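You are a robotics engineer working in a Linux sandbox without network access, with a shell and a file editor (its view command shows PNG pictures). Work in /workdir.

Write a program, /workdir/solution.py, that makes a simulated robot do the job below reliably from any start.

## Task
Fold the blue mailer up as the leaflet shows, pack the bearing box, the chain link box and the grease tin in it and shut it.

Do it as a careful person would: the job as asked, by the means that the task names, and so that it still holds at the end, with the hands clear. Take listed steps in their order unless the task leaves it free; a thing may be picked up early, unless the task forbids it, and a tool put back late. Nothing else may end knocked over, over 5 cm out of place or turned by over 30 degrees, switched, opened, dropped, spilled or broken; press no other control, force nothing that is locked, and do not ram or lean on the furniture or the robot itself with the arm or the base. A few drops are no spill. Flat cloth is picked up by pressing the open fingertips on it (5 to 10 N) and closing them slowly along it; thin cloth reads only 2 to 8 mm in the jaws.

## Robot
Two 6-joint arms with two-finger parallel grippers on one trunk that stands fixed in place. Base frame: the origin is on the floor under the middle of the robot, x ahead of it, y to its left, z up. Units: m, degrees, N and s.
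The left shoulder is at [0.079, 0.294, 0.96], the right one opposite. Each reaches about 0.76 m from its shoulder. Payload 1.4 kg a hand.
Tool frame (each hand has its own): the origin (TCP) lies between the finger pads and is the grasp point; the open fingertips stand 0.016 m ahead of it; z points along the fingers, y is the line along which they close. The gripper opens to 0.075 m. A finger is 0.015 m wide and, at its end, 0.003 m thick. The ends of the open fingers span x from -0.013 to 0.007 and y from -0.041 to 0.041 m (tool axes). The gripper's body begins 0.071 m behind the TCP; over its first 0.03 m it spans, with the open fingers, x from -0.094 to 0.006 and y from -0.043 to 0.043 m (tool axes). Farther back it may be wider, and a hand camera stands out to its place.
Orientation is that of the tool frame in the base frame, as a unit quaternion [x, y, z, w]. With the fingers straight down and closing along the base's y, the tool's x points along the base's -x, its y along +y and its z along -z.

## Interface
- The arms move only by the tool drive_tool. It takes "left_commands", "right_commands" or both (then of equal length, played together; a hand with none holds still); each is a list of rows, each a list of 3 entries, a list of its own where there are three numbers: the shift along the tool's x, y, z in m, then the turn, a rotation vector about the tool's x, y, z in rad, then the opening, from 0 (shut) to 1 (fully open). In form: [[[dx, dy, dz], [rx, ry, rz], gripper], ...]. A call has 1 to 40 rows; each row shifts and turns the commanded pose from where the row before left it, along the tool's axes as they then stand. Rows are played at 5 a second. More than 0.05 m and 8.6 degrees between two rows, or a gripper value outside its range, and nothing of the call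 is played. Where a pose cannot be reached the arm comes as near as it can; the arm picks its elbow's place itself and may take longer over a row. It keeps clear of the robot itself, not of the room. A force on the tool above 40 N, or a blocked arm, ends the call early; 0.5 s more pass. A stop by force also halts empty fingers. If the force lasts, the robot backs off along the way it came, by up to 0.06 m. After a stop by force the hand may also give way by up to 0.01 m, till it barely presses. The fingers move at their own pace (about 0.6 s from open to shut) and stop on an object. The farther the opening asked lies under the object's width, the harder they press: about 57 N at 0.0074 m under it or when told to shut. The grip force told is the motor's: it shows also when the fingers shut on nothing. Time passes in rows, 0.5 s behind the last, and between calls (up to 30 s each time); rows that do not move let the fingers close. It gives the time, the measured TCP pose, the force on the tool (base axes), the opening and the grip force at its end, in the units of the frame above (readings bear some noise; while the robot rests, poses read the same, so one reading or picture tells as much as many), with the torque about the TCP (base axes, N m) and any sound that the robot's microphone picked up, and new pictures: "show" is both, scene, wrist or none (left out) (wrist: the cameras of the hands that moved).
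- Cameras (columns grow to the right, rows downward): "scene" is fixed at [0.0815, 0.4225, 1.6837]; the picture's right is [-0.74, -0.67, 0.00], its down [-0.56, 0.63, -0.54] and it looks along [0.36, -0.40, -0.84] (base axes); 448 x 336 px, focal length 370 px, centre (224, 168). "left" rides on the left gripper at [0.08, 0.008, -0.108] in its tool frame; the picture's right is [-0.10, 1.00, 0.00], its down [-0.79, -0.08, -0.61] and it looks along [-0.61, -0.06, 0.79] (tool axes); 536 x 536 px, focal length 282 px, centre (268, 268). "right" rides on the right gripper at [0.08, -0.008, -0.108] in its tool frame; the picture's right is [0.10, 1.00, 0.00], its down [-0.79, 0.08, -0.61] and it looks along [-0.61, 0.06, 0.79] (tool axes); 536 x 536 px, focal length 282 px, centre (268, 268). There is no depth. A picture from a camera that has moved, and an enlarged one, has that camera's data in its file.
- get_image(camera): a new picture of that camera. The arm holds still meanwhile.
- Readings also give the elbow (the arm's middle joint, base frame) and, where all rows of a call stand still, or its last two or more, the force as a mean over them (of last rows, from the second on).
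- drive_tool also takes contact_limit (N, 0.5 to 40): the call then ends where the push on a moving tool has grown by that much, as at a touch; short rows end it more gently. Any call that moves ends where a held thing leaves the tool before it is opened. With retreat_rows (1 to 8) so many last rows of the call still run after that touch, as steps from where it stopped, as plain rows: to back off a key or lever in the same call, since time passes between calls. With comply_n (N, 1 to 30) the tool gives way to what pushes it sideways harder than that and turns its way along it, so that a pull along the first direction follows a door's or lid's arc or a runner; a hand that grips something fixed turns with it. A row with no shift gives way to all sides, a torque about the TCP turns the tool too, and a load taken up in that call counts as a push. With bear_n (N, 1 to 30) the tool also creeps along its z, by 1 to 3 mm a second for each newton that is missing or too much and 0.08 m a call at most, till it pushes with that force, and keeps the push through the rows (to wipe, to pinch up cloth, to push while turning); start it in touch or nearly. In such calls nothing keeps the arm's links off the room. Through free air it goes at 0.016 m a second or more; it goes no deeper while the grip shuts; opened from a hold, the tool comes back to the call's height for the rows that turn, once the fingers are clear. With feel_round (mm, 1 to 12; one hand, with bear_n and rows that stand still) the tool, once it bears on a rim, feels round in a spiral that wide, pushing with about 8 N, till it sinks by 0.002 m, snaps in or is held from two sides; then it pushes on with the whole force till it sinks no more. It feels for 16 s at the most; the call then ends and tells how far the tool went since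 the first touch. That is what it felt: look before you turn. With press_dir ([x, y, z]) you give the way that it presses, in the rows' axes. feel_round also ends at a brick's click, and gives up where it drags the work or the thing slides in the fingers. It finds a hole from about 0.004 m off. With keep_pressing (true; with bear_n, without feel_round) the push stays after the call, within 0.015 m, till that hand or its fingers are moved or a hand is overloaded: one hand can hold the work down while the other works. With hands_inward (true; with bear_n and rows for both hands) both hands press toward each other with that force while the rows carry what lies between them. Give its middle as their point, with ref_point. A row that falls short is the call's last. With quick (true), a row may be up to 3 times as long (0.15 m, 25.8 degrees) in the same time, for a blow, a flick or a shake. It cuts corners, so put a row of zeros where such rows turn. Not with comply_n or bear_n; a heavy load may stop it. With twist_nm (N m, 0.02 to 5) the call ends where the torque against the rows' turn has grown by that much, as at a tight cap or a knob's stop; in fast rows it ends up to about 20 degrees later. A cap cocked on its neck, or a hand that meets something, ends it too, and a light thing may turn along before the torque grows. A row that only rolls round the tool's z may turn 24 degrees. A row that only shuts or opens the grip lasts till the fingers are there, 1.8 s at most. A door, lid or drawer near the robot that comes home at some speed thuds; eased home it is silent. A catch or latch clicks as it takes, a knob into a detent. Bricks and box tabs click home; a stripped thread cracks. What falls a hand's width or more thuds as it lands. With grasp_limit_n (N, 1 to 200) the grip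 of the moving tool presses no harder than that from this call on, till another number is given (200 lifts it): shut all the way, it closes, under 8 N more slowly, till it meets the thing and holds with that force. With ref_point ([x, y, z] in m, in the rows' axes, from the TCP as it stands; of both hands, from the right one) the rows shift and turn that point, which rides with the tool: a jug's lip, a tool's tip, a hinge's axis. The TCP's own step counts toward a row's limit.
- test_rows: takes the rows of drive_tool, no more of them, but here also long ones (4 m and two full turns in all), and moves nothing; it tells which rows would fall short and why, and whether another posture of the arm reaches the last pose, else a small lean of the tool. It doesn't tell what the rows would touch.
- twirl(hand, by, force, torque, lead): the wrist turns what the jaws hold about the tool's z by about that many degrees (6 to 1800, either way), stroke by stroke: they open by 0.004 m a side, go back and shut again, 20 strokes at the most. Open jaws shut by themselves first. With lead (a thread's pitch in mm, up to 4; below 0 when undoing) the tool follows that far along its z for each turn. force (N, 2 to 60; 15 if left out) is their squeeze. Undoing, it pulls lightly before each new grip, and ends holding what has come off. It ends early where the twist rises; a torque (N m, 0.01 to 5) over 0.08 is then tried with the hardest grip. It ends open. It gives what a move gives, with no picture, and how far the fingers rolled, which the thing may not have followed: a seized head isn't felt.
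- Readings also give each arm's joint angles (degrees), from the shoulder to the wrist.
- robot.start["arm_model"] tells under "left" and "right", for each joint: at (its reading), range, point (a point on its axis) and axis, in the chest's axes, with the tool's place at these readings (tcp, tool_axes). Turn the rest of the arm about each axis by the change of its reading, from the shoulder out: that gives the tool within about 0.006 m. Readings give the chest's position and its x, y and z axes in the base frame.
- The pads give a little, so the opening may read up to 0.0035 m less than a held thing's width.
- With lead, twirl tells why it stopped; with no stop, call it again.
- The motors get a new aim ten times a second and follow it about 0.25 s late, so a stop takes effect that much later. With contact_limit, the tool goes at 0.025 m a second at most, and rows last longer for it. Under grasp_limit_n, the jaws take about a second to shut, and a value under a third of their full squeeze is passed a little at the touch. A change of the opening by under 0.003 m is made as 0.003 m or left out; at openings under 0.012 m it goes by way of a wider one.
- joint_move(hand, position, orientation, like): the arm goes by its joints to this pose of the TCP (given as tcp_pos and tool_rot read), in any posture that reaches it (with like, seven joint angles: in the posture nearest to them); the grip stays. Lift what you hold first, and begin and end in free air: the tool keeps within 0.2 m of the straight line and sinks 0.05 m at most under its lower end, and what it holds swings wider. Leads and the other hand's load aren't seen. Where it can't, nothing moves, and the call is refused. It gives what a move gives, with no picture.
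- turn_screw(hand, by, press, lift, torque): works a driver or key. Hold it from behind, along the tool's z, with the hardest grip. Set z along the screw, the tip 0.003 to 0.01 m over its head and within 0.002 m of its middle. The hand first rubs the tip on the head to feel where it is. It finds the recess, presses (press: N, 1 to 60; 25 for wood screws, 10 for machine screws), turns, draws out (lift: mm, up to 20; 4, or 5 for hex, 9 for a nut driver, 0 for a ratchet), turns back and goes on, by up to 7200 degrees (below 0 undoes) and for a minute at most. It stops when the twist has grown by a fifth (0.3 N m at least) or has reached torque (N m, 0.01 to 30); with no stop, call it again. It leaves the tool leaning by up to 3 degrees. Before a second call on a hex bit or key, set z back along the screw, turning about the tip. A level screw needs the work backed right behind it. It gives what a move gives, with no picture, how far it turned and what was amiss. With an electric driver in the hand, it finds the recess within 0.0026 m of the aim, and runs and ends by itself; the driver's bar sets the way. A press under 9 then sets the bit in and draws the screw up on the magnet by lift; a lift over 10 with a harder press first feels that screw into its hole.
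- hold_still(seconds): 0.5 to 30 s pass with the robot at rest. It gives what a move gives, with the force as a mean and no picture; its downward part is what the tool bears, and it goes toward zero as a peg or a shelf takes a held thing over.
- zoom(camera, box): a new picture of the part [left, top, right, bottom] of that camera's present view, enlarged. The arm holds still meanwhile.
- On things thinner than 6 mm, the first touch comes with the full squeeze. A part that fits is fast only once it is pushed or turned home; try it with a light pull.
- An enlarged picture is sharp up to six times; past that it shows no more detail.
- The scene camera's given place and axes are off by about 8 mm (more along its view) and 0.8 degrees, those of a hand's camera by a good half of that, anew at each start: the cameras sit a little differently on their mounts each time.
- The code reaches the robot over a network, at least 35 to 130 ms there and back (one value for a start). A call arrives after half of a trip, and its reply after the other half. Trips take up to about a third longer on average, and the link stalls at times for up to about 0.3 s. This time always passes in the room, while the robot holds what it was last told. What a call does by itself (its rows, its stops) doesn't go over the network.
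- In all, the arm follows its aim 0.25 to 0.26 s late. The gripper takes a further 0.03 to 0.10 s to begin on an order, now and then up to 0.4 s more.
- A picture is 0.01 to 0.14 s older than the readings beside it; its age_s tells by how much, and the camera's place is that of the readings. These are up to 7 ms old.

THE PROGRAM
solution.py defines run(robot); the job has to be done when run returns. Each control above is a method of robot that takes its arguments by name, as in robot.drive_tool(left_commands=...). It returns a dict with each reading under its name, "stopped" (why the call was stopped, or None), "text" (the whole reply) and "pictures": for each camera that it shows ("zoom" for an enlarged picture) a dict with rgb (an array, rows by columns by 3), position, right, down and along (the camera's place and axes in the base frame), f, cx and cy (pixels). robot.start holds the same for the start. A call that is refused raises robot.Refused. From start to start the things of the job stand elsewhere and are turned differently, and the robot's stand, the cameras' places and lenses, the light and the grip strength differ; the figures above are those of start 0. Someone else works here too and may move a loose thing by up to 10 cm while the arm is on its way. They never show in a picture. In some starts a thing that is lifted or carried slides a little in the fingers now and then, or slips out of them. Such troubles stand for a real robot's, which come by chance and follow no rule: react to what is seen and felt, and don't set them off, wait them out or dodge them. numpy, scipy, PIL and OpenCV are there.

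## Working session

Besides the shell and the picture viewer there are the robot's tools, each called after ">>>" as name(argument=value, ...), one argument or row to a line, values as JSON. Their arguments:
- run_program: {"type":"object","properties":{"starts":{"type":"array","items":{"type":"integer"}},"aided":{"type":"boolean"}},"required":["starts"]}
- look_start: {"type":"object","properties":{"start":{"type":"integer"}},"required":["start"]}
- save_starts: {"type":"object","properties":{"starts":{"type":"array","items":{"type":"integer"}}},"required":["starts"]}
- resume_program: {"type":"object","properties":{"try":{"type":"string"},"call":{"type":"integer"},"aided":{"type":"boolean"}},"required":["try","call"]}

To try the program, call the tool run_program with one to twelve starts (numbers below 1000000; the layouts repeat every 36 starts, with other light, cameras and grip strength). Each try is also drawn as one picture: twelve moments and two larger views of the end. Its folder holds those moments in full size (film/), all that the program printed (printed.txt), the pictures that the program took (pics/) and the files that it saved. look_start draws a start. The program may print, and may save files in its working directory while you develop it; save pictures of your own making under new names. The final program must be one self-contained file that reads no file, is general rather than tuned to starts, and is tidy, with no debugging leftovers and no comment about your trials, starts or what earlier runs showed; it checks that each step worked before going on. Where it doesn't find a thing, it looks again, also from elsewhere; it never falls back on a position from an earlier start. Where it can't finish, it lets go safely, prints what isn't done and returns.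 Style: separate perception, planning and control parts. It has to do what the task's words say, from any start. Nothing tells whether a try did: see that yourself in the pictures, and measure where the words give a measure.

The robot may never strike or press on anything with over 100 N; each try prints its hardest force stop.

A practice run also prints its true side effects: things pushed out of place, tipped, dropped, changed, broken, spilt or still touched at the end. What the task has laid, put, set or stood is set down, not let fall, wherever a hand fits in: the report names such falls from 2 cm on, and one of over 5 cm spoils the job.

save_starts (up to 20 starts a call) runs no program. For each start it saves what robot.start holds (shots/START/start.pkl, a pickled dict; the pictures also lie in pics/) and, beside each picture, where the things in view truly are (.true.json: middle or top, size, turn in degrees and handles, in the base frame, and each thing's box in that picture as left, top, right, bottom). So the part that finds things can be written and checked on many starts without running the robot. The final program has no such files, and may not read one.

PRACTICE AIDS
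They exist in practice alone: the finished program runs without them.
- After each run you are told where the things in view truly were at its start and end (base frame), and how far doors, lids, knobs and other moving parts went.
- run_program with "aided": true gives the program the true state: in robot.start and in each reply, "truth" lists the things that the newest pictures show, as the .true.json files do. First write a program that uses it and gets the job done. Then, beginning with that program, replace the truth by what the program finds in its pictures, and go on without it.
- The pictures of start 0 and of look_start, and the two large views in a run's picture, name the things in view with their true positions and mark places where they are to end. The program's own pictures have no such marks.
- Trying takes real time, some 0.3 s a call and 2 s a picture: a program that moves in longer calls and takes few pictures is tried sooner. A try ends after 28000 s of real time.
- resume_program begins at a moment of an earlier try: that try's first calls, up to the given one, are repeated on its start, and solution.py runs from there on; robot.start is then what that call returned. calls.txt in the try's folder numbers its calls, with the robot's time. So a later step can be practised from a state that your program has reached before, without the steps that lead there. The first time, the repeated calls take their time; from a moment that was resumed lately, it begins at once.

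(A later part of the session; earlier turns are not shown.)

>>> run_program(
  starts=[72,73,75,76,77,79,80,81,82,83,84,86],
  aided=true,
)

```text
start 72: the program ran to its end; ended at 1337 s after 518 calls; force stops 0; side effects: none; picture: runs/097_start72/film.png
truly, at the start (base frame, m): blue mailer middle [0.488, 0.246, 0.741], turned -85.0 degrees; bearing box middle [0.511, -0.099, 0.752], turned -27.0 degrees; blue mailer inside top [0.492, 0.246, 0.743], turned -85.0 degrees; chain link box middle [0.473, -0.162, 0.752], turned -34.0 degrees; grease tin middle [0.436, -0.224, 0.753], turned -31.0 degrees; blue mailer right front ear middle [0.412, 0.124, 0.741], turned to -0.0 degrees (shut 90.0, open 0.0); blue mailer front wall middle [0.401, 0.238, 0.741], turned to 0.0 degrees (shut 90.0, open 0.0); blue mailer right outer wall middle [0.499, 0.121, 0.741], turned to -0.0 degrees (shut 90.0, open 0.0); blue mailer right wall top middle [0.502, 0.087, 0.741], turned to 0.0 degrees (shut 90.0, open 0.0); blue mailer right inner wall middle [0.505, 0.053, 0.741], turned to 0.0 degrees (shut 90.0, open 0.0); blue mailer left front ear middle [0.392, 0.353, 0.741], turned to -0.0 degrees (shut 90.0, open 0.0); blue mailer right back ear middle [0.584, 0.139, 0.741], turned to 0.0 degrees (shut 90.0, open 0.0); blue mailer left outer wall middle [0.477, 0.37, 0.741], turned to -0.0 degrees (shut 90.0, open 0.0); blue mailer back wall middle [0.576, 0.254, 0.741], turned to -0.0 degrees (shut 90.0, open 0.0); blue mailer left wall top middle [0.474, 0.405, 0.741], turned to 0.0 degrees (shut 90.0, open 0.0); spares tray middle [0.473, -0.162, 0.745], turned -31.0 degrees
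truly, at the end (base frame, m): blue mailer middle [0.383, 0.163, 0.741], turned -79.0 degrees; bearing box middle [0.511, -0.099, 0.752], turned -27.0 degrees; blue mailer inside top [0.387, 0.164, 0.743], turned -79.0 degrees; chain link box middle [0.473, -0.162, 0.752], turned -34.0 degrees; grease tin middle [0.436, -0.224, 0.753], turned -31.0 degrees; blue mailer left inner wall middle [0.349, 0.339, 0.792], turned to 0.8 degrees (shut 90.0, open 0.0); blue mailer left lid wing middle [0.435, 0.28, 0.859], turned to 0.0 degrees (shut 90.0, open 0.0); blue mailer left wall top middle [0.354, 0.315, 0.768], turned to 21.0 degrees (shut 90.0, open 0.0); blue mailer left front ear middle [0.334, 0.246, 0.773], turned to 89.1 degrees (shut 90.0, open 0.0); blue mailer left outer wall middle [0.36, 0.284, 0.754], turned to 22.6 degrees (shut 90.0, open 0.0); blue mailer left back ear middle [0.401, 0.26, 0.775], turned to 86.5 degrees (shut 90.0, open 0.0); blue mailer tuck flap middle [0.466, 0.179, 0.94], turned to -0.0 degrees (shut 90.0, open 0.0); spares tray middle [0.473, -0.162, 0.745], turned -31.0 degrees; blue mailer lid middle [0.455, 0.177, 0.858], turned to -0.5 degrees (shut 90.0, open 0.0); blue mailer front wall middle [0.326, 0.152, 0.773], turned to 87.3 degrees (shut 90.0, open 0.0); blue mailer back wall middle [0.443, 0.175, 0.773], turned to 82.4 degrees (shut 90.0, open 0.0)
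truly, parts that move: blue mailer right front ear turns from 90 (shut) to 0 (open) degrees: -0 at the start, -34 to 168 on the way, 89.5 at the end; blue mailer front wall turns from 90 (shut) to 0 (open) degrees: 0 at the start, 0 to 151 on the way, 87.3 at the end; blue mailer right outer wall turns from 90 (shut) to 0 (open) degrees: -0 at the start, -5.7 to 90.4 on the way, 89.6 at the end; blue mailer right wall top turns from 90 (shut) to 0 (open) degrees: 0 at the start, -0.3 to 99 on the way, 70.1 at the end; blue mailer right inner wall turns from 90 (shut) to 0 (open) degrees: 0 at the start, 0 to 109.2 on the way, 105.7 at the end; blue mailer left front ear turns from 90 (shut) to 0 (open) degrees: -0 at the start, -37 to 167.2 on the way, 89.1 at the end; blue mailer right back ear turns from 90 (shut) to 0 (open) degrees: 0 at the start, -35.9 to 172 on the way, 89.5 at the end; blue mailer left outer wall turns from 90 (shut) to 0 (open) degrees: -0 at the start, -0 to 62.6 on the way, 22.6 at the end
Stopped: the tabs of the inner_right wall would not click home.
Not done: roll in the right side wall
Not done: roll in the left side wall
Not done: pack the spares
Not done: bend the lid's right wing
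Not done: bend the lid's left wing
Not done: bend the tuck flap
Not done: shut the lid

start 73: the program ran to its end; ended at 1687 s after 586 calls; force stops 0; side effects: none; picture: runs/097_start73/film.png
truly, at the start (base frame, m): blue mailer middle [0.384, 0.147, 0.741], turned -64.0 degrees; bearing box middle [0.428, -0.185, 0.752], turned -17.0 degrees; blue mailer inside top [0.388, 0.149, 0.743], turned -64.0 degrees; chain link box middle [0.401, -0.254, 0.752], turned -24.0 degrees; grease tin middle [0.375, -0.321, 0.753], turned -21.0 degrees; blue mailer front wall middle [0.306, 0.108, 0.741], turned to 0.0 degrees (shut 90.0, open 0.0); blue mailer right front ear middle [0.357, 0.006, 0.741], turned to -0.0 degrees (shut 90.0, open 0.0); blue mailer left front ear middle [0.256, 0.212, 0.741], turned to -0.0 degrees (shut 90.0, open 0.0); blue mailer right outer wall middle [0.439, 0.035, 0.741], turned to -0.0 degrees (shut 90.0, open 0.0); blue mailer left outer wall middle [0.33, 0.259, 0.741], turned to -0.0 degrees (shut 90.0, open 0.0); blue mailer right wall top middle [0.455, 0.003, 0.741], turned to 0.0 degrees (shut 90.0, open 0.0); blue mailer left wall top middle [0.314, 0.291, 0.741], turned to 0.0 degrees (shut 90.0, open 0.0); blue mailer back wall middle [0.464, 0.186, 0.741], turned to -0.0 degrees (shut 90.0, open 0.0); blue mailer right inner wall middle [0.47, -0.027, 0.741], turned to 0.0 degrees (shut 90.0, open 0.0); blue mailer left inner wall middle [0.299, 0.321, 0.741], turned to 0.0 degrees (shut 90.0, open 0.0); blue mailer right back ear middle [0.513, 0.082, 0.741], turned to 0.0 degrees (shut 90.0, open 0.0)
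truly, at the end (base frame, m): blue mailer middle [0.388, 0.125, 0.741], turned -110.0 degrees; spares tray middle [0.4, -0.255, 0.745], turned -21.0 degrees; blue mailer left wall top middle [0.419, 0.21, 0.805], turned to 82.1 degrees (shut 90.0, open 0.0); blue mailer left front ear middle [0.389, 0.22, 0.772], turned to 89.6 degrees (shut 90.0, open 0.0); blue mailer left outer wall middle [0.42, 0.213, 0.773], turned to 89.6 degrees (shut 90.0, open 0.0); blue mailer left lid wing middle [0.417, 0.202, 0.779], turned to 89.1 degrees (shut 90.0, open 0.0); mailer leaflet middle [0.64, -0.275, 0.873], turned -93.0 degrees; blue mailer left inner wall middle [0.417, 0.206, 0.774], turned to 97.1 degrees (shut 90.0, open 0.0); blue mailer front wall middle [0.335, 0.144, 0.773], turned to 89.4 degrees (shut 90.0, open 0.0); blue mailer tuck flap middle [0.338, 0.143, 0.772], turned to 88.4 degrees (shut 90.0, open 0.0); blue mailer right wall top middle [0.357, 0.04, 0.805], turned to 80.9 degrees (shut 90.0, open 0.0); blue mailer lid middle [0.389, 0.125, 0.802], turned to 91.2 degrees (shut 90.0, open 0.0); blue mailer right outer wall middle [0.356, 0.037, 0.773], turned to 89.6 degrees (shut 90.0, open 0.0); blue mailer right inner wall middle [0.359, 0.044, 0.775], turned to 98.3 degrees (shut 90.0, open 0.0); blue mailer right front ear middle [0.328, 0.051, 0.772], turned to 89.5 degrees (shut 90.0, open 0.0)
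truly, parts that move: blue mailer front wall turns from 90 (shut) to 0 (open) degrees: 0 at the start, 0 to 151.3 on the way, 89.4 at the end; blue mailer right front ear turns from 90 (shut) to 0 (open) degrees: -0 at the start, -35 to 171.2 on the way, 89.5 at the end; blue mailer left front ear turns from 90 (shut) to 0 (open) degrees: -0 at the start, -38 to 172 on the way, 89.6 at the end; blue mailer right outer wall turns from 90 (shut) to 0 (open) degrees: -0 at the start, -3.5 to 90.5 on the way, 89.6 at the end; blue mailer left outer wall turns from 90 (shut) to 0 (open) degrees: -0 at the start, -0 to 90.4 on the way, 89.6 at the end; blue mailer right wall top turns from 90 (shut) to 0 (open) degrees: 0 at the start, -0.9 to 96 on the way, 80.9 at the end; blue mailer left wall top turns from 90 (shut) to 0 (open) degrees: 0 at the start, -0.2 to 99.3 on the way, 82.1 at the end; blue mailer back wall turns from 90 (shut) to 0 (open) degrees: -0 at the start, -0 to 91.2 on the way, 90.9 at the end

start 75: the program ran to its end; ended at 1728 s after 604 calls; force stops 0; side effects: none; picture: runs/097_start75/film.png
truly, at the start (base frame, m): blue mailer middle [0.465, 0.179, 0.741], turned -71.0 degrees; bearing box middle [0.524, -0.175, 0.752], turned -86.0 degrees; blue mailer inside top [0.469, 0.181, 0.743], turned -71.0 degrees; chain link box middle [0.45, -0.175, 0.752], turned -93.0 degrees; grease tin middle [0.378, -0.175, 0.753], turned -90.0 degrees; blue mailer front wall middle [0.382, 0.151, 0.741], turned to 0.0 degrees (shut 90.0, open 0.0); blue mailer left front ear middle [0.346, 0.26, 0.741], turned to -0.0 degrees (shut 90.0, open 0.0); blue mailer left outer wall middle [0.425, 0.298, 0.741], turned to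 -0.0 degrees (shut 90.0, open 0.0); blue mailer left wall top middle [0.413, 0.331, 0.741], turned to 0.0 degrees (shut 90.0, open 0.0); blue mailer right front ear middle [0.42, 0.043, 0.741], turned to -0.0 degrees (shut 90.0, open 0.0); blue mailer left inner wall middle [0.402, 0.363, 0.741], turned to 0.0 degrees (shut 90.0, open 0.0); blue mailer back wall middle [0.548, 0.208, 0.741], turned to -0.0 degrees (shut 90.0, open 0.0); blue mailer right outer wall middle [0.505, 0.061, 0.741], turned to -0.0 degrees (shut 90.0, open 0.0); blue mailer left back ear middle [0.51, 0.316, 0.741], turned to 0.0 degrees (shut 90.0, open 0.0); blue mailer right wall top middle [0.517, 0.028, 0.741], turned to 0.0 degrees (shut 90.0, open 0.0); blue mailer right back ear middle [0.584, 0.099, 0.741], turned to 0.0 degrees (shut 90.0, open 0.0)
truly, at the end (base frame, m): blue mailer middle [0.39, 0.116, 0.741], turned -110.0 degrees; spares tray middle [0.45, -0.175, 0.745], turned -90.0 degrees; blue mailer left wall top middle [0.421, 0.2, 0.805], turned to 81.6 degrees (shut 90.0, open 0.0); blue mailer left front ear middle [0.391, 0.211, 0.772], turned to 89.5 degrees (shut 90.0, open 0.0); blue mailer left outer wall middle [0.422, 0.203, 0.773], turned to 89.6 degrees (shut 90.0, open 0.0); blue mailer left lid wing middle [0.419, 0.192, 0.779], turned to 89.1 degrees (shut 90.0, open 0.0); blue mailer left inner wall middle [0.42, 0.197, 0.775], turned to 97.6 degrees (shut 90.0, open 0.0); blue mailer right wall top middle [0.358, 0.031, 0.805], turned to 80.4 degrees (shut 90.0, open 0.0); blue mailer front wall middle [0.336, 0.135, 0.773], turned to 89.4 degrees (shut 90.0, open 0.0); blue mailer tuck flap middle [0.339, 0.134, 0.773], turned to 88.5 degrees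 (shut 90.0, open 0.0); blue mailer lid middle [0.39, 0.115, 0.803], turned to 91.1 degrees (shut 90.0, open 0.0); blue mailer right outer wall middle [0.357, 0.028, 0.773], turned to 89.6 degrees (shut 90.0, open 0.0); blue mailer right inner wall middle [0.36, 0.035, 0.775], turned to 98.9 degrees (shut 90.0, open 0.0); blue mailer right lid wing middle [0.362, 0.039, 0.779], turned to 92.0 degrees (shut 90.0, open 0.0); mailer leaflet middle [0.697, -0.264, 0.873], turned -91.0 degrees
truly, parts that move: blue mailer front wall turns from 90 (shut) to 0 (open) degrees: 0 at the start, 0 to 152.5 on the way, 89.4 at the end; blue mailer left front ear turns from 90 (shut) to 0 (open) degrees: -0 at the start, -41.8 to 169.4 on the way, 89.5 at the end; blue mailer left outer wall turns from 90 (shut) to 0 (open) degrees: -0 at the start, -0 to 90.4 on the way, 89.6 at the end; blue mailer left wall top turns from 90 (shut) to 0 (open) degrees: 0 at the start, -0.1 to 99.5 on the way, 81.6 at the end; blue mailer right front ear turns from 90 (shut) to 0 (open) degrees: -0 at the start, -39 to 171.4 on the way, 89.5 at the end; blue mailer left inner wall turns from 90 (shut) to 0 (open) degrees: 0 at the start, 0 to 110.2 on the way, 97.6 at the end; blue mailer back wall turns from 90 (shut) to 0 (open) degrees: -0 at the start, -0 to 150.1 on the way, 91 at the end; blue mailer right outer wall turns from 90 (shut) to 0 (open) degrees: -0 at the start, -2.9 to 90.6 on the way, 89.6 at the end

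start 76: the program ran to its end; ended at 1741 s after 624 calls; force stops 0; side effects: none; picture: runs/097_start76/film.png
truly, at the start (base frame, m): blue mailer middle [0.403, 0.069, 0.741], turned -65.0 degrees; bearing box middle [0.301, -0.398, 0.752], turned 149.0 degrees; blue mailer inside top [0.406, 0.07, 0.743], turned -65.0 degrees; chain link box middle [0.343, -0.338, 0.752], turned 142.0 degrees; grease tin middle [0.385, -0.279, 0.753], turned 145.0 degrees; blue mailer front wall middle [0.323, 0.031, 0.741], turned to 0.0 degrees (shut 90.0, open 0.0); blue mailer left front ear middle [0.275, 0.135, 0.741], turned to -0.0 degrees (shut 90.0, open 0.0); blue mailer left outer wall middle [0.349, 0.182, 0.741], turned to -0.0 degrees (shut 90.0, open 0.0); spares tray middle [0.343, -0.338, 0.745], turned 145.0 degrees; blue mailer right front ear middle [0.374, -0.072, 0.741], turned to -0.0 degrees (shut 90.0, open 0.0); blue mailer left wall top middle [0.334, 0.213, 0.741], turned to 0.0 degrees (shut 90.0, open 0.0); blue mailer left inner wall middle [0.32, 0.244, 0.741], turned to 0.0 degrees (shut 90.0, open 0.0); blue mailer right outer wall middle [0.456, -0.044, 0.741], turned to -0.0 degrees (shut 90.0, open 0.0); blue mailer back wall middle [0.482, 0.106, 0.741], turned to -0.0 degrees (shut 90.0, open 0.0); blue mailer left back ear middle [0.432, 0.21, 0.741], turned to 0.0 degrees (shut 90.0, open 0.0); mailer leaflet middle [0.587, -0.35, 0.873], turned -89.0 degrees
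truly, at the end (base frame, m): blue mailer middle [0.397, 0.116, 0.741], turned -110.0 degrees; spares tray middle [0.343, -0.338, 0.745], turned 145.0 degrees; mailer leaflet middle [0.587, -0.35, 0.873], turned -89.0 degrees; blue mailer left wall top middle [0.428, 0.201, 0.805], turned to 80.6 degrees (shut 90.0, open 0.0); blue mailer left front ear middle [0.398, 0.212, 0.772], turned to 89.5 degrees (shut 90.0, open 0.0); blue mailer left outer wall middle [0.429, 0.204, 0.773], turned to 89.6 degrees (shut 90.0, open 0.0); blue mailer left lid wing middle [0.427, 0.193, 0.779], turned to 89.1 degrees (shut 90.0, open 0.0); blue mailer left inner wall middle [0.427, 0.197, 0.775], turned to 98.6 degrees (shut 90.0, open 0.0); blue mailer front wall middle [0.344, 0.135, 0.773], turned to 89.4 degrees (shut 90.0, open 0.0); blue mailer tuck flap middle [0.347, 0.134, 0.772], turned to 88.3 degrees (shut 90.0, open 0.0); blue mailer lid middle [0.398, 0.116, 0.802], turned to 91.3 degrees (shut 90.0, open 0.0); blue mailer right wall top middle [0.366, 0.031, 0.805], turned to 82.1 degrees (shut 90.0, open 0.0); blue mailer right outer wall middle [0.365, 0.028, 0.773], turned to 89.6 degrees (shut 90.0, open 0.0); blue mailer right inner wall middle [0.368, 0.035, 0.774], turned to 97.1 degrees (shut 90.0, open 0.0); blue mailer right front ear middle [0.337, 0.042, 0.772], turned to 89.5 degrees (shut 90.0, open 0.0); blue mailer back wall middle [0.45, 0.097, 0.773], turned to 91.0 degrees (shut 90.0, open 0.0)
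truly, parts that move: blue mailer front wall turns from 90 (shut) to 0 (open) degrees: 0 at the start, 0 to 150.2 on the way, 89.4 at the end; blue mailer left front ear turns from 90 (shut) to 0 (open) degrees: -0 at the start, -34.6 to 165.9 on the way, 89.5 at the end; blue mailer left outer wall turns from 90 (shut) to 0 (open) degrees: -0 at the start, -0 to 90.4 on the way, 89.6 at the end; blue mailer right front ear turns from 90 (shut) to 0 (open) degrees: -0 at the start, -31.5 to 169.2 on the way, 89.5 at the end; blue mailer left wall top turns from 90 (shut) to 0 (open) degrees: 0 at the start, -0.3 to 99.5 on the way, 80.6 at the end; blue mailer left inner wall turns from 90 (shut) to 0 (open) degrees: 0 at the start, -0.1 to 110 on the way, 98.6 at the end; blue mailer right outer wall turns from 90 (shut) to 0 (open) degrees: -0 at the start, -2 to 90.5 on the way, 89.6 at the end; blue mailer back wall turns from 90 (shut) to 0 (open) degrees: -0 at the start, -0 to 91.2 on the way, 91 at the end

start 77: the program ran to its end; ended at 1576 s after 548 calls; force stops 0; side effects: none; picture: runs/097_start77/film.png
truly, at the start (base frame, m): blue mailer middle [0.345, 0.087, 0.741], turned -83.0 degrees; bearing box middle [0.467, -0.253, 0.752], turned -83.0 degrees; blue mailer inside top [0.349, 0.088, 0.743], turned -83.0 degrees; chain link box middle [0.393, -0.256, 0.752], turned -90.0 degrees; grease tin middle [0.321, -0.259, 0.753], turned -87.0 degrees; blue mailer front wall middle [0.258, 0.076, 0.741], turned to 0.0 degrees (shut 90.0, open 0.0); blue mailer right front ear middle [0.274, -0.038, 0.741], turned to -0.0 degrees (shut 90.0, open 0.0); spares tray middle [0.393, -0.256, 0.745], turned -87.0 degrees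; blue mailer right outer wall middle [0.361, -0.037, 0.741], turned to -0.0 degrees (shut 90.0, open 0.0); blue mailer right wall top middle [0.365, -0.072, 0.741], turned to 0.0 degrees (shut 90.0, open 0.0); blue mailer right inner wall middle [0.369, -0.106, 0.741], turned to 0.0 degrees (shut 90.0, open 0.0); blue mailer left front ear middle [0.245, 0.191, 0.741], turned to -0.0 degrees (shut 90.0, open 0.0); blue mailer back wall middle [0.433, 0.098, 0.741], turned to -0.0 degrees (shut 90.0, open 0.0); blue mailer right back ear middle [0.446, -0.016, 0.741], turned to 0.0 degrees (shut 90.0, open 0.0); blue mailer left outer wall middle [0.33, 0.211, 0.741], turned to -0.0 degrees (shut 90.0, open 0.0); blue mailer left wall top middle [0.326, 0.246, 0.741], turned to 0.0 degrees (shut 90.0, open 0.0)
truly, at the end (base frame, m): blue mailer middle [0.384, 0.118, 0.741], turned -110.0 degrees; spares tray middle [0.393, -0.256, 0.745], turned -87.0 degrees; blue mailer left wall top middle [0.415, 0.203, 0.805], turned to 81.3 degrees (shut 90.0, open 0.0); blue mailer left front ear middle [0.385, 0.213, 0.772], turned to 89.6 degrees (shut 90.0, open 0.0); mailer leaflet middle [0.641, -0.32, 0.873], turned -90.0 degrees; blue mailer left outer wall middle [0.416, 0.206, 0.773], turned to 89.6 degrees (shut 90.0, open 0.0); blue mailer left lid wing middle [0.413, 0.195, 0.779], turned to 89.1 degrees (shut 90.0, open 0.0); blue mailer left inner wall middle [0.413, 0.199, 0.775], turned to 98.0 degrees (shut 90.0, open 0.0); blue mailer front wall middle [0.331, 0.137, 0.773], turned to 89.4 degrees (shut 90.0, open 0.0); blue mailer tuck flap middle [0.334, 0.136, 0.772], turned to 88.4 degrees (shut 90.0, open 0.0); blue mailer right wall top middle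 [0.354, 0.033, 0.805], turned to 81.5 degrees (shut 90.0, open 0.0); blue mailer lid middle [0.385, 0.117, 0.802], turned to 91.1 degrees (shut 90.0, open 0.0); blue mailer right outer wall middle [0.353, 0.03, 0.773], turned to 89.6 degrees (shut 90.0, open 0.0); blue mailer right inner wall middle [0.355, 0.036, 0.775], turned to 97.8 degrees (shut 90.0, open 0.0)
truly, parts that move: blue mailer front wall turns from 90 (shut) to 0 (open) degrees: 0 at the start, 0 to 149.7 on the way, 89.4 at the end; blue mailer right front ear turns from 90 (shut) to 0 (open) degrees: -0 at the start, -29.8 to 170.9 on the way, 89.5 at the end; blue mailer right outer wall turns from 90 (shut) to 0 (open) degrees: -0 at the start, -4.7 to 90.5 on the way, 89.6 at the end; blue mailer right wall top turns from 90 (shut) to 0 (open) degrees: 0 at the start, -0.7 to 99.1 on the way, 81.5 at the end; blue mailer right inner wall turns from 90 (shut) to 0 (open) degrees: 0 at the start, -0.8 to 110.8 on the way, 97.8 at the end; blue mailer left front ear turns from 90 (shut) to 0 (open) degrees: -0 at the start, -24.7 to 172 on the way, 89.6 at the end; blue mailer back wall turns from 90 (shut) to 0 (open) degrees: -0 at the start, -0.1 to 91.2 on the way, 90.9 at the end; blue mailer right back ear turns from 90 (shut) to 0 (open) degrees: 0 at the start, -36 to 167.7 on the way, 89.5 at the end

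start 79: the program ran to its end; ended at 1380 s after 491 calls; force stops 0; side effects: none; picture: runs/097_start79/film.png
truly, at the start (base frame, m): blue mailer middle [0.441, 0.249, 0.741], turned -84.0 degrees; bearing box middle [0.414, -0.063, 0.752], turned 6.0 degrees; blue mailer inside top [0.445, 0.249, 0.743], turned -84.0 degrees; chain link box middle [0.417, -0.137, 0.752], turned -1.0 degrees; grease tin middle [0.419, -0.209, 0.753], turned 2.0 degrees; blue mailer front wall middle [0.354, 0.239, 0.741], turned to 0.0 degrees (shut 90.0, open 0.0); blue mailer right front ear middle [0.367, 0.125, 0.741], turned to -0.0 degrees (shut 90.0, open 0.0); blue mailer right outer wall middle [0.455, 0.124, 0.741], turned to -0.0 degrees (shut 90.0, open 0.0); blue mailer left front ear middle [0.342, 0.354, 0.741], turned to -0.0 degrees (shut 90.0, open 0.0); blue mailer right wall top middle [0.458, 0.09, 0.741], turned to 0.0 degrees (shut 90.0, open 0.0); blue mailer right inner wall middle [0.462, 0.056, 0.741], turned to 0.0 degrees (shut 90.0, open 0.0); blue mailer left outer wall middle [0.427, 0.373, 0.741], turned to -0.0 degrees (shut 90.0, open 0.0); blue mailer back wall middle [0.529, 0.258, 0.741], turned to -0.0 degrees (shut 90.0, open 0.0); blue mailer right back ear middle [0.54, 0.144, 0.741], turned to 0.0 degrees (shut 90.0, open 0.0); blue mailer left wall top middle [0.424, 0.408, 0.741], turned to 0.0 degrees (shut 90.0, open 0.0); blue mailer left inner wall middle [0.42, 0.442, 0.741], turned to 0.0 degrees (shut 90.0, open 0.0)
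truly, at the end (base frame, m): blue mailer middle [0.382, 0.118, 0.741], turned -111.0 degrees; spares tray middle [0.417, -0.137, 0.745], turned 2.0 degrees; blue mailer left wall top middle [0.414, 0.203, 0.805], turned to 80.8 degrees (shut 90.0, open 0.0); blue mailer left front ear middle [0.384, 0.214, 0.772], turned to 89.5 degrees (shut 90.0, open 0.0); blue mailer left outer wall middle [0.415, 0.206, 0.773], turned to 89.6 degrees (shut 90.0, open 0.0); blue mailer left lid wing middle [0.412, 0.194, 0.779], turned to 90.4 degrees (shut 90.0, open 0.0); blue mailer left inner wall middle [0.413, 0.199, 0.775], turned to 98.4 degrees (shut 90.0, open 0.0); blue mailer front wall middle [0.329, 0.139, 0.773], turned to 89.4 degrees (shut 90.0, open 0.0); blue mailer tuck flap middle [0.332, 0.138, 0.772], turned to 88.3 degrees (shut 90.0, open 0.0); blue mailer lid middle [0.382, 0.118, 0.802], turned to 91.3 degrees (shut 90.0, open 0.0); blue mailer right wall top middle [0.35, 0.034, 0.805], turned to 82.1 degrees (shut 90.0, open 0.0); mailer leaflet middle [0.633, -0.11, 0.873], turned -84.0 degrees; blue mailer right outer wall middle [0.349, 0.031, 0.773], turned to 89.6 degrees (shut 90.0, open 0.0); blue mailer right inner wall middle [0.351, 0.038, 0.774], turned to 97.2 degrees (shut 90.0, open 0.0); blue mailer right lid wing middle [0.354, 0.043, 0.779], turned to 94.5 degrees (shut 90.0, open 0.0); blue mailer back wall middle [0.434, 0.098, 0.773], turned to 91.0 degrees (shut 90.0, open 0.0)
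truly, parts that move: blue mailer front wall turns from 90 (shut) to 0 (open) degrees: 0 at the start, 0 to 152.3 on the way, 89.4 at the end; blue mailer right front ear turns from 90 (shut) to 0 (open) degrees: -0 at the start, -38.4 to 168.8 on the way, 89.5 at the end; blue mailer right outer wall turns from 90 (shut) to 0 (open) degrees: -0 at the start, -5.3 to 90.4 on the way, 89.6 at the end; blue mailer left front ear turns from 90 (shut) to 0 (open) degrees: -0 at the start, -41.2 to 167.2 on the way, 89.5 at the end; blue mailer right wall top turns from 90 (shut) to 0 (open) degrees: 0 at the start, -0.2 to 99.3 on the way, 82.1 at the end; blue mailer right inner wall turns from 90 (shut) to 0 (open) degrees: 0 at the start, 0 to 106.2 on the way, 97.2 at the end; blue mailer left outer wall turns from 90 (shut) to 0 (open) degrees: -0 at the start, -0 to 90.4 on the way, 89.6 at the end; blue mailer back wall turns from 90 (shut) to 0 (open) degrees: -0 at the start, -0.1 to 91.2 on the way, 91 at the end

start 80: the program ran to its end; ended at 1498 s after 552 calls; force stops 0; side effects: none; picture: runs/097_start80/film.png
truly, at the start (base frame, m): blue mailer middle [0.409, 0.237, 0.741], turned -76.0 degrees; bearing box middle [0.432, -0.215, 0.752], turned -171.0 degrees; blue mailer inside top [0.413, 0.238, 0.743], turned -76.0 degrees; chain link box middle [0.425, -0.142, 0.752], turned -178.0 degrees; grease tin middle [0.419, -0.07, 0.753], turned -175.0 degrees; blue mailer front wall middle [0.324, 0.215, 0.741], turned to 0.0 degrees (shut 90.0, open 0.0); blue mailer right front ear middle [0.353, 0.104, 0.741], turned to -0.0 degrees (shut 90.0, open 0.0); blue mailer right outer wall middle [0.439, 0.115, 0.741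], turned to -0.0 degrees (shut 90.0, open 0.0); blue mailer left front ear middle [0.297, 0.327, 0.741], turned to -0.0 degrees (shut 90.0, open 0.0); blue mailer right wall top middle [0.448, 0.082, 0.741], turned to 0.0 degrees (shut 90.0, open 0.0); blue mailer back wall middle [0.494, 0.258, 0.741], turned to -0.0 degrees (shut 90.0, open 0.0); blue mailer left outer wall middle [0.378, 0.358, 0.741], turned to -0.0 degrees (shut 90.0, open 0.0); blue mailer right back ear middle [0.521, 0.146, 0.741], turned to 0.0 degrees (shut 90.0, open 0.0); blue mailer right inner wall middle [0.456, 0.048, 0.741], turned to 0.0 degrees (shut 90.0, open 0.0); blue mailer left wall top middle [0.37, 0.392, 0.741], turned to 0.0 degrees (shut 90.0, open 0.0); blue mailer left back ear middle [0.465, 0.369, 0.741], turned to 0.0 degrees (shut 90.0, open 0.0)
truly, at the end (base frame, m): blue mailer middle [0.382, 0.118, 0.741], turned -110.0 degrees; spares tray middle [0.425, -0.142, 0.745], turned -175.0 degrees; blue mailer left wall top middle [0.412, 0.203, 0.805], turned to 80.8 degrees (shut 90.0, open 0.0); blue mailer left front ear middle [0.382, 0.214, 0.772], turned to 89.5 degrees (shut 90.0, open 0.0); blue mailer left outer wall middle [0.413, 0.206, 0.773], turned to 89.6 degrees (shut 90.0, open 0.0); blue mailer left lid wing middle [0.411, 0.195, 0.779], turned to 89.1 degrees (shut 90.0, open 0.0); blue mailer left inner wall middle [0.411, 0.2, 0.775], turned to 98.5 degrees (shut 90.0, open 0.0); blue mailer front wall middle [0.328, 0.138, 0.773], turned to 89.4 degrees (shut 90.0, open 0.0); blue mailer tuck flap middle [0.331, 0.137, 0.772], turned to 88.1 degrees (shut 90.0, open 0.0); blue mailer right wall top middle [0.351, 0.034, 0.805], turned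 to 82.6 degrees (shut 90.0, open 0.0); mailer leaflet middle [0.639, -0.155, 0.873], turned -91.0 degrees; blue mailer lid middle [0.382, 0.118, 0.802], turned to 91.5 degrees (shut 90.0, open 0.0); blue mailer right outer wall middle [0.35, 0.031, 0.773], turned to 89.6 degrees (shut 90.0, open 0.0); blue mailer right inner wall middle [0.352, 0.037, 0.774], turned to 96.7 degrees (shut 90.0, open 0.0); blue mailer right lid wing middle [0.355, 0.041, 0.779], turned to 89.1 degrees (shut 90.0, open 0.0)
truly, parts that move: blue mailer front wall turns from 90 (shut) to 0 (open) degrees: 0 at the start, 0 to 151.3 on the way, 89.4 at the end; blue mailer right front ear turns from 90 (shut) to 0 (open) degrees: -0 at the start, -35.3 to 170.5 on the way, 89.5 at the end; blue mailer right outer wall turns from 90 (shut) to 0 (open) degrees: -0 at the start, -2.6 to 90.4 on the way, 89.6 at the end; blue mailer left front ear turns from 90 (shut) to 0 (open) degrees: -0 at the start, -38.3 to 169.6 on the way, 89.5 at the end; blue mailer right wall top turns from 90 (shut) to 0 (open) degrees: 0 at the start, -0.3 to 99.1 on the way, 82.6 at the end; blue mailer back wall turns from 90 (shut) to 0 (open) degrees: -0 at the start, -0 to 91.2 on the way, 90.9 at the end; blue mailer left outer wall turns from 90 (shut) to 0 (open) degrees: -0 at the start, -0 to 90.4 on the way, 89.6 at the end; blue mailer right back ear turns from 90 (shut) to 0 (open) degrees: 0 at the start, -33.2 to 166.2 on the way, 89.5 at the end

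start 81: the program ran to its end; ended at 1301 s after 490 calls; force stops 0; side effects: none; picture: runs/097_start81/film.png
truly, at the start (base frame, m): blue mailer middle [0.46, 0.157, 0.741], turned -76.0 degrees; bearing box middle [0.447, -0.235, 0.752], turned -28.0 degrees; blue mailer inside top [0.464, 0.158, 0.743], turned -76.0 degrees; chain link box middle [0.408, -0.298, 0.752], turned -35.0 degrees; grease tin middle [0.37, -0.359, 0.753], turned -32.0 degrees; blue mailer front wall middle [0.375, 0.136, 0.741], turned to 0.0 degrees (shut 90.0, open 0.0); blue mailer right front ear middle [0.403, 0.025, 0.741], turned to -0.0 degrees (shut 90.0, open 0.0); blue mailer left front ear middle [0.349, 0.248, 0.741], turned to -0.0 degrees (shut 90.0, open 0.0); blue mailer right outer wall middle [0.489, 0.035, 0.741], turned to -0.0 degrees (shut 90.0, open 0.0); blue mailer right wall top middle [0.498, 0.002, 0.741], turned to 0.0 degrees (shut 90.0, open 0.0); blue mailer left outer wall middle [0.431, 0.278, 0.741], turned to -0.0 degrees (shut 90.0, open 0.0); blue mailer right inner wall middle [0.506, -0.032, 0.741], turned to 0.0 degrees (shut 90.0, open 0.0); spares tray middle [0.408, -0.298, 0.745], turned -32.0 degrees; blue mailer back wall middle [0.546, 0.178, 0.741], turned to -0.0 degrees (shut 90.0, open 0.0); blue mailer left wall top middle [0.423, 0.312, 0.741], turned to 0.0 degrees (shut 90.0, open 0.0); blue mailer right back ear middle [0.571, 0.066, 0.741], turned to 0.0 degrees (shut 90.0, open 0.0)
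truly, at the end (base frame, m): blue mailer middle [0.382, 0.112, 0.741], turned -111.0 degrees; spares tray middle [0.408, -0.298, 0.745], turned -32.0 degrees; blue mailer left wall top middle [0.415, 0.196, 0.805], turned to 82.7 degrees (shut 90.0, open 0.0); blue mailer left front ear middle [0.385, 0.207, 0.772], turned to 89.5 degrees (shut 90.0, open 0.0); blue mailer left outer wall middle [0.416, 0.199, 0.773], turned to 89.6 degrees (shut 90.0, open 0.0); blue mailer left lid wing middle [0.413, 0.188, 0.779], turned to 89.1 degrees (shut 90.0, open 0.0); blue mailer left inner wall middle [0.414, 0.192, 0.774], turned to 96.6 degrees (shut 90.0, open 0.0); blue mailer right wall top middle [0.349, 0.028, 0.805], turned to 81.5 degrees (shut 90.0, open 0.0); blue mailer front wall middle [0.329, 0.132, 0.773], turned to 89.3 degrees (shut 90.0, open 0.0); blue mailer tuck flap middle [0.332, 0.131, 0.772], turned to 88.3 degrees (shut 90.0, open 0.0); mailer leaflet middle [0.675, -0.298, 0.873], turned -95.0 degrees; blue mailer right outer wall middle [0.348, 0.025, 0.773], turned to 89.6 degrees (shut 90.0, open 0.0); blue mailer lid middle [0.383, 0.112, 0.802], turned to 91.3 degrees (shut 90.0, open 0.0); blue mailer right inner wall middle [0.351, 0.031, 0.775], turned to 97.8 degrees (shut 90.0, open 0.0)
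truly, parts that move: blue mailer front wall turns from 90 (shut) to 0 (open) degrees: 0 at the start, 0 to 151.6 on the way, 89.3 at the end; blue mailer right front ear turns from 90 (shut) to 0 (open) degrees: -0 at the start, -36 to 167.9 on the way, 89.5 at the end; blue mailer left front ear turns from 90 (shut) to 0 (open) degrees: -0 at the start, -39 to 170 on the way, 89.5 at the end; blue mailer right outer wall turns from 90 (shut) to 0 (open) degrees: -0 at the start, -2.6 to 90.4 on the way, 89.6 at the end; blue mailer right wall top turns from 90 (shut) to 0 (open) degrees: 0 at the start, -0.2 to 99.1 on the way, 81.5 at the end; blue mailer left outer wall turns from 90 (shut) to 0 (open) degrees: -0 at the start, -0 to 90.4 on the way, 89.6 at the end; blue mailer right inner wall turns from 90 (shut) to 0 (open) degrees: 0 at the start, 0 to 110.9 on the way, 97.8 at the end; blue mailer back wall turns from 90 (shut) to 0 (open) degrees: -0 at the start, -0 to 149.9 on the way, 91 at the end

start 82: the program ran to its end; ended at 1655 s after 558 calls; force stops 0; side effects: none; picture: runs/097_start82/film.png
truly, at the start (base frame, m): blue mailer middle [0.481, 0.265, 0.741], turned -72.0 degrees; bearing box middle [0.403, -0.22, 0.752], turned 160.0 degrees; blue mailer inside top [0.485, 0.267, 0.743], turned -72.0 degrees; chain link box middle [0.433, -0.152, 0.752], turned 153.0 degrees; grease tin middle [0.462, -0.087, 0.753], turned 156.0 degrees; blue mailer front wall middle [0.397, 0.239, 0.741], turned to 0.0 degrees (shut 90.0, open 0.0); blue mailer right front ear middle [0.434, 0.129, 0.741], turned to -0.0 degrees (shut 90.0, open 0.0); spares tray middle [0.433, -0.152, 0.745], turned 156.0 degrees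; blue mailer left front ear middle [0.363, 0.348, 0.741], turned to -0.0 degrees (shut 90.0, open 0.0); blue mailer right outer wall middle [0.519, 0.146, 0.741], turned to -0.0 degrees (shut 90.0, open 0.0); blue mailer right wall top middle [0.53, 0.113, 0.741], turned to 0.0 degrees (shut 90.0, open 0.0); blue mailer left outer wall middle [0.442, 0.384, 0.741], turned to -0.0 degrees (shut 90.0, open 0.0); blue mailer right inner wall middle [0.54, 0.081, 0.741], turned to 0.0 degrees (shut 90.0, open 0.0); blue mailer left wall top middle [0.432, 0.418, 0.741], turned to 0.0 degrees (shut 90.0, open 0.0); blue mailer back wall middle [0.565, 0.293, 0.741], turned to -0.0 degrees (shut 90.0, open 0.0); blue mailer right back ear middle [0.599, 0.183, 0.741], turned to 0.0 degrees (shut 90.0, open 0.0)
truly, at the end (base frame, m): blue mailer middle [0.387, 0.118, 0.741], turned -111.0 degrees; spares tray middle [0.434, -0.152, 0.745], turned 156.0 degrees; blue mailer left wall top middle [0.418, 0.202, 0.805], turned to 80.5 degrees (shut 90.0, open 0.0); blue mailer left front ear middle [0.389, 0.213, 0.772], turned to 89.5 degrees (shut 90.0, open 0.0); blue mailer left outer wall middle [0.42, 0.205, 0.773], turned to 89.6 degrees (shut 90.0, open 0.0); blue mailer left lid wing middle [0.416, 0.194, 0.78], turned to 90.7 degrees (shut 90.0, open 0.0); blue mailer left inner wall middle [0.417, 0.199, 0.775], turned to 98.8 degrees (shut 90.0, open 0.0); blue mailer front wall middle [0.333, 0.138, 0.773], turned to 89.3 degrees (shut 90.0, open 0.0); blue mailer tuck flap middle [0.336, 0.137, 0.774], turned to 89.4 degrees (shut 90.0, open 0.0); blue mailer right wall top middle [0.355, 0.033, 0.805], turned to 85.5 degrees (shut 90.0, open 0.0); blue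 mailer lid middle [0.387, 0.118, 0.803], turned to 90.3 degrees (shut 90.0, open 0.0); mailer leaflet middle [0.662, -0.21, 0.873], turned -92.0 degrees; blue mailer right outer wall middle [0.354, 0.03, 0.773], turned to 89.6 degrees (shut 90.0, open 0.0); blue mailer right inner wall middle [0.356, 0.037, 0.774], turned to 93.8 degrees (shut 90.0, open 0.0)
truly, parts that move: blue mailer front wall turns from 90 (shut) to 0 (open) degrees: 0 at the start, 0 to 151.6 on the way, 89.3 at the end; blue mailer right front ear turns from 90 (shut) to 0 (open) degrees: -0 at the start, -36 to 169.8 on the way, 89.5 at the end; blue mailer left front ear turns from 90 (shut) to 0 (open) degrees: -0 at the start, -38.9 to 168.9 on the way, 89.5 at the end; blue mailer right outer wall turns from 90 (shut) to 0 (open) degrees: -0 at the start, -5.4 to 90.5 on the way, 89.6 at the end; blue mailer right wall top turns from 90 (shut) to 0 (open) degrees: 0 at the start, -0.2 to 99 on the way, 85.5 at the end; blue mailer left outer wall turns from 90 (shut) to 0 (open) degrees: -0 at the start, -0 to 90.4 on the way, 89.6 at the end; blue mailer right inner wall turns from 90 (shut) to 0 (open) degrees: 0 at the start, 0 to 107.6 on the way, 93.8 at the end; blue mailer left wall top turns from 90 (shut) to 0 (open) degrees: 0 at the start, -0.1 to 89.1 on the way, 80.5 at the end

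start 83: the program ran to its end; ended at 1663 s after 611 calls; force stops 0; side effects: none; picture: runs/097_start83/film.png
truly, at the start (base frame, m): blue mailer middle [0.444, 0.207, 0.741], turned -104.0 degrees; bearing box middle [0.472, -0.124, 0.752], turned -89.0 degrees; blue mailer inside top [0.447, 0.206, 0.743], turned -104.0 degrees; chain link box middle [0.398, -0.12, 0.752], turned -96.0 degrees; grease tin middle [0.326, -0.117, 0.753], turned -93.0 degrees; blue mailer front wall middle [0.358, 0.228, 0.741], turned to 0.0 degrees (shut 90.0, open 0.0); spares tray middle [0.398, -0.12, 0.745], turned -93.0 degrees; blue mailer right front ear middle [0.332, 0.116, 0.741], turned to -0.0 degrees (shut 90.0, open 0.0); blue mailer right outer wall middle [0.414, 0.086, 0.741], turned to -0.0 degrees (shut 90.0, open 0.0); blue mailer left front ear middle [0.387, 0.34, 0.741], turned to -0.0 degrees (shut 90.0, open 0.0); blue mailer right wall top middle [0.406, 0.052, 0.741], turned to 0.0 degrees (shut 90.0, open 0.0); blue mailer right inner wall middle [0.397, 0.019, 0.741], turned to 0.0 degrees (shut 90.0, open 0.0); blue mailer left outer wall middle [0.473, 0.329, 0.741], turned to -0.0 degrees (shut 90.0, open 0.0); blue mailer back wall middle [0.529, 0.187, 0.741], turned to -0.0 degrees (shut 90.0, open 0.0); blue mailer right back ear middle [0.5, 0.075, 0.741], turned to 0.0 degrees (shut 90.0, open 0.0); blue mailer left wall top middle [0.481, 0.363, 0.741], turned to 0.0 degrees (shut 90.0, open 0.0)
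truly, at the end (base frame, m): spares tray middle [0.398, -0.12, 0.745], turned -93.0 degrees; blue mailer left wall top middle [0.422, 0.205, 0.805], turned to 80.8 degrees (shut 90.0, open 0.0); blue mailer left front ear middle [0.392, 0.215, 0.772], turned to 89.6 degrees (shut 90.0, open 0.0); blue mailer left outer wall middle [0.423, 0.208, 0.773], turned to 89.6 degrees (shut 90.0, open 0.0); blue mailer left lid wing middle [0.42, 0.196, 0.779], turned to 89.9 degrees (shut 90.0, open 0.0); blue mailer left inner wall middle [0.42, 0.201, 0.775], turned to 98.4 degrees (shut 90.0, open 0.0); mailer leaflet middle [0.641, -0.22, 0.873], turned -90.0 degrees; blue mailer front wall middle [0.338, 0.138, 0.773], turned to 89.3 degrees (shut 90.0, open 0.0); blue mailer tuck flap middle [0.341, 0.137, 0.772], turned to 88.3 degrees (shut 90.0, open 0.0); blue mailer right wall top middle [0.363, 0.034, 0.805], turned to 82.9 degrees (shut 90.0, open 0.0); blue mailer lid middle [0.393, 0.119, 0.802], turned to 91.3 degrees (shut 90.0, open 0.0); blue mailer right outer wall middle [0.362, 0.031, 0.773], turned to 89.6 degrees (shut 90.0, open 0.0); blue mailer right inner wall middle [0.364, 0.038, 0.774], turned to 96.4 degrees (shut 90.0, open 0.0); blue mailer right lid wing middle [0.366, 0.041, 0.779], turned to 89.1 degrees (shut 90.0, open 0.0)
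truly, parts that move: blue mailer front wall turns from 90 (shut) to 0 (open) degrees: 0 at the start, 0 to 151.1 on the way, 89.3 at the end; blue mailer right front ear turns from 90 (shut) to 0 (open) degrees: -0 at the start, -34.6 to 169.9 on the way, 89.5 at the end; blue mailer right outer wall turns from 90 (shut) to 0 (open) degrees: -0 at the start, -5.7 to 90.4 on the way, 89.6 at the end; blue mailer left front ear turns from 90 (shut) to 0 (open) degrees: -0 at the start, -37.6 to 169.7 on the way, 89.6 at the end; blue mailer right wall top turns from 90 (shut) to 0 (open) degrees: 0 at the start, -0.3 to 99.3 on the way, 82.9 at the end; blue mailer right inner wall turns from 90 (shut) to 0 (open) degrees: 0 at the start, -0.3 to 110.8 on the way, 96.4 at the end; blue mailer left outer wall turns from 90 (shut) to 0 (open) degrees: -0 at the start, -0 to 90.4 on the way, 89.6 at the end; blue mailer back wall turns from 90 (shut) to 0 (open) degrees: -0 at the start, -0 to 150.5 on the way, 91 at the end

start 84: the program ran to its end; ended at 1805 s after 631 calls; force stops 0; side effects: none; picture: runs/097_start84/film.png
truly, at the start (base frame, m): blue mailer middle [0.412, 0.268, 0.741], turned -110.0 degrees; bearing box middle [0.437, -0.225, 0.752], turned -171.0 degrees; blue mailer inside top [0.416, 0.266, 0.743], turned -110.0 degrees; chain link box middle [0.43, -0.151, 0.752], turned -178.0 degrees; grease tin middle [0.424, -0.079, 0.753], turned -175.0 degrees; blue mailer right front ear middle [0.292, 0.189, 0.741], turned to -0.0 degrees (shut 90.0, open 0.0); blue mailer right outer wall middle [0.37, 0.15, 0.741], turned to -0.0 degrees (shut 90.0, open 0.0); blue mailer front wall middle [0.33, 0.297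, 0.741], turned to 0.0 degrees (shut 90.0, open 0.0); blue mailer right wall top middle [0.358, 0.117, 0.741], turned to 0.0 degrees (shut 90.0, open 0.0); blue mailer right inner wall middle [0.346, 0.085, 0.741], turned to 0.0 degrees (shut 90.0, open 0.0); spares tray middle [0.43, -0.151, 0.745], turned -175.0 degrees; blue mailer right back ear middle [0.455, 0.13, 0.741], turned to 0.0 degrees (shut 90.0, open 0.0); blue mailer back wall middle [0.495, 0.237, 0.741], turned to -0.0 degrees (shut 90.0, open 0.0); blue mailer left front ear middle [0.37, 0.405, 0.741], turned to -0.0 degrees (shut 90.0, open 0.0); blue mailer left outer wall middle [0.455, 0.385, 0.741], turned to -0.0 degrees (shut 90.0, open 0.0); blue mailer right lid wing middle [0.541, 0.109, 0.741], turned to 0.0 degrees (shut 90.0, open 0.0)
truly, at the end (base frame, m): blue mailer middle [0.382, 0.12, 0.741], turned -111.0 degrees; spares tray middle [0.432, -0.151, 0.745], turned -175.0 degrees; blue mailer left wall top middle [0.414, 0.204, 0.805], turned to 82.7 degrees (shut 90.0, open 0.0); blue mailer left front ear middle [0.384, 0.215, 0.772], turned to 89.5 degrees (shut 90.0, open 0.0); blue mailer left outer wall middle [0.415, 0.207, 0.773], turned to 89.6 degrees (shut 90.0, open 0.0); blue mailer left lid wing middle [0.412, 0.197, 0.779], turned to 89.1 degrees (shut 90.0, open 0.0); blue mailer left inner wall middle [0.412, 0.201, 0.774], turned to 96.6 degrees (shut 90.0, open 0.0); blue mailer front wall middle [0.329, 0.14, 0.773], turned to 89.4 degrees (shut 90.0, open 0.0); blue mailer tuck flap middle [0.331, 0.139, 0.772], turned to 88.4 degrees (shut 90.0, open 0.0); blue mailer lid middle [0.382, 0.12, 0.802], turned to 91.2 degrees (shut 90.0, open 0.0); blue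 mailer right wall top middle [0.35, 0.035, 0.805], turned to 82.2 degrees (shut 90.0, open 0.0); blue mailer right outer wall middle [0.349, 0.032, 0.773], turned to 89.6 degrees (shut 90.0, open 0.0); blue mailer right inner wall middle [0.351, 0.039, 0.774], turned to 97.1 degrees (shut 90.0, open 0.0); mailer leaflet middle [0.695, -0.162, 0.873], turned -89.0 degrees; blue mailer back wall middle [0.434, 0.1, 0.773], turned to 90.9 degrees (shut 90.0, open 0.0)
truly, parts that move: blue mailer right front ear turns from 90 (shut) to 0 (open) degrees: -0 at the start, -32.2 to 162.7 on the way, 89.5 at the end; blue mailer right outer wall turns from 90 (shut) to 0 (open) degrees: -0 at the start, -4 to 90.4 on the way, 89.6 at the end; blue mailer front wall turns from 90 (shut) to 0 (open) degrees: 0 at the start, 0 to 150.4 on the way, 89.4 at the end; blue mailer right wall top turns from 90 (shut) to 0 (open) degrees: 0 at the start, -0.3 to 99 on the way, 82.2 at the end; blue mailer right inner wall turns from 90 (shut) to 0 (open) degrees: 0 at the start, 0 to 111.9 on the way, 97.1 at the end; blue mailer right back ear turns from 90 (shut) to 0 (open) degrees: 0 at the start, -35.8 to 167.2 on the way, 89.5 at the end; blue mailer back wall turns from 90 (shut) to 0 (open) degrees: -0 at the start, -0 to 91.2 on the way, 90.9 at the end; blue mailer left front ear turns from 90 (shut) to 0 (open) degrees: -0 at the start, -35.3 to 164.7 on the way, 89.5 at the end

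start 86: the program ran to its end; ended at 1467 s after 527 calls; force stops 0; side effects: none; picture: runs/097_start86/film.png
truly, at the start (base frame, m): blue mailer middle [0.395, 0.088, 0.741], turned -96.0 degrees; bearing box middle [0.472, -0.389, 0.752], turned -177.0 degrees; blue mailer inside top [0.399, 0.088, 0.743], turned -96.0 degrees; chain link box middle [0.474, -0.315, 0.752], turned 176.0 degrees; grease tin middle [0.476, -0.243, 0.753], turned 179.0 degrees; blue mailer front wall middle [0.307, 0.097, 0.741], turned to 0.0 degrees (shut 90.0, open 0.0); blue mailer right front ear middle [0.296, -0.017, 0.741], turned to -0.0 degrees (shut 90.0, open 0.0); blue mailer right outer wall middle [0.381, -0.036, 0.741], turned to -0.0 degrees (shut 90.0, open 0.0); blue mailer left front ear middle [0.321, 0.212, 0.741], turned to -0.0 degrees (shut 90.0, open 0.0); blue mailer right wall top middle [0.378, -0.071, 0.741], turned to 0.0 degrees (shut 90.0, open 0.0); blue mailer back wall middle [0.482, 0.079, 0.741], turned to -0.0 degrees (shut 90.0, open 0.0); blue mailer left outer wall middle [0.408, 0.212, 0.741], turned to -0.0 degrees (shut 90.0, open 0.0); blue mailer right back ear middle [0.469, -0.035, 0.741], turned to 0.0 degrees (shut 90.0, open 0.0); blue mailer right inner wall middle [0.374, -0.105, 0.741], turned to 0.0 degrees (shut 90.0, open 0.0); blue mailer left wall top middle [0.411, 0.247, 0.741], turned to 0.0 degrees (shut 90.0, open 0.0); blue mailer left back ear middle [0.493, 0.193, 0.741], turned to 0.0 degrees (shut 90.0, open 0.0)
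truly, at the end (base frame, m): blue mailer middle [0.379, 0.121, 0.741], turned -111.0 degrees; spares tray middle [0.473, -0.316, 0.745], turned 179.0 degrees; blue mailer left wall top middle [0.41, 0.205, 0.805], turned to 81.1 degrees (shut 90.0, open 0.0); blue mailer left front ear middle [0.381, 0.216, 0.772], turned to 89.5 degrees (shut 90.0, open 0.0); blue mailer left outer wall middle [0.411, 0.208, 0.773], turned to 89.6 degrees (shut 90.0, open 0.0); blue mailer left lid wing middle [0.408, 0.196, 0.779], turned to 92.2 degrees (shut 90.0, open 0.0); blue mailer left inner wall middle [0.409, 0.202, 0.775], turned to 98.2 degrees (shut 90.0, open 0.0); blue mailer front wall middle [0.325, 0.141, 0.773], turned to 89.4 degrees (shut 90.0, open 0.0); blue mailer tuck flap middle [0.328, 0.14, 0.773], turned to 88.6 degrees (shut 90.0, open 0.0); blue mailer right wall top middle [0.347, 0.036, 0.805], turned to 81.2 degrees (shut 90.0, open 0.0); mailer leaflet middle [0.668, -0.319, 0.873], turned -92.0 degrees; blue mailer lid middle [0.379, 0.121, 0.803], turned to 91.0 degrees (shut 90.0, open 0.0); blue mailer right outer wall middle [0.346, 0.033, 0.773], turned to 89.6 degrees (shut 90.0, open 0.0); blue mailer right inner wall middle [0.348, 0.04, 0.775], turned to 98.1 degrees (shut 90.0, open 0.0)
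truly, parts that move: blue mailer front wall turns from 90 (shut) to 0 (open) degrees: 0 at the start, 0 to 151.4 on the way, 89.4 at the end; blue mailer right front ear turns from 90 (shut) to 0 (open) degrees: -0 at the start, -35.6 to 169.3 on the way, 89.5 at the end; blue mailer right outer wall turns from 90 (shut) to 0 (open) degrees: -0 at the start, -2.5 to 90.5 on the way, 89.6 at the end; blue mailer left front ear turns from 90 (shut) to 0 (open) degrees: -0 at the start, -38.5 to 168.8 on the way, 89.5 at the end; blue mailer right wall top turns from 90 (shut) to 0 (open) degrees: 0 at the start, -0.3 to 99.2 on the way, 81.2 at the end; blue mailer back wall turns from 90 (shut) to 0 (open) degrees: -0 at the start, -0 to 91.2 on the way, 91 at the end; blue mailer left outer wall turns from 90 (shut) to 0 (open) degrees: -0 at the start, -0 to 90.4 on the way, 89.6 at the end; blue mailer right back ear turns from 90 (shut) to 0 (open) degrees: 0 at the start, -36.5 to 172 on the way, 89.5 at the end
```

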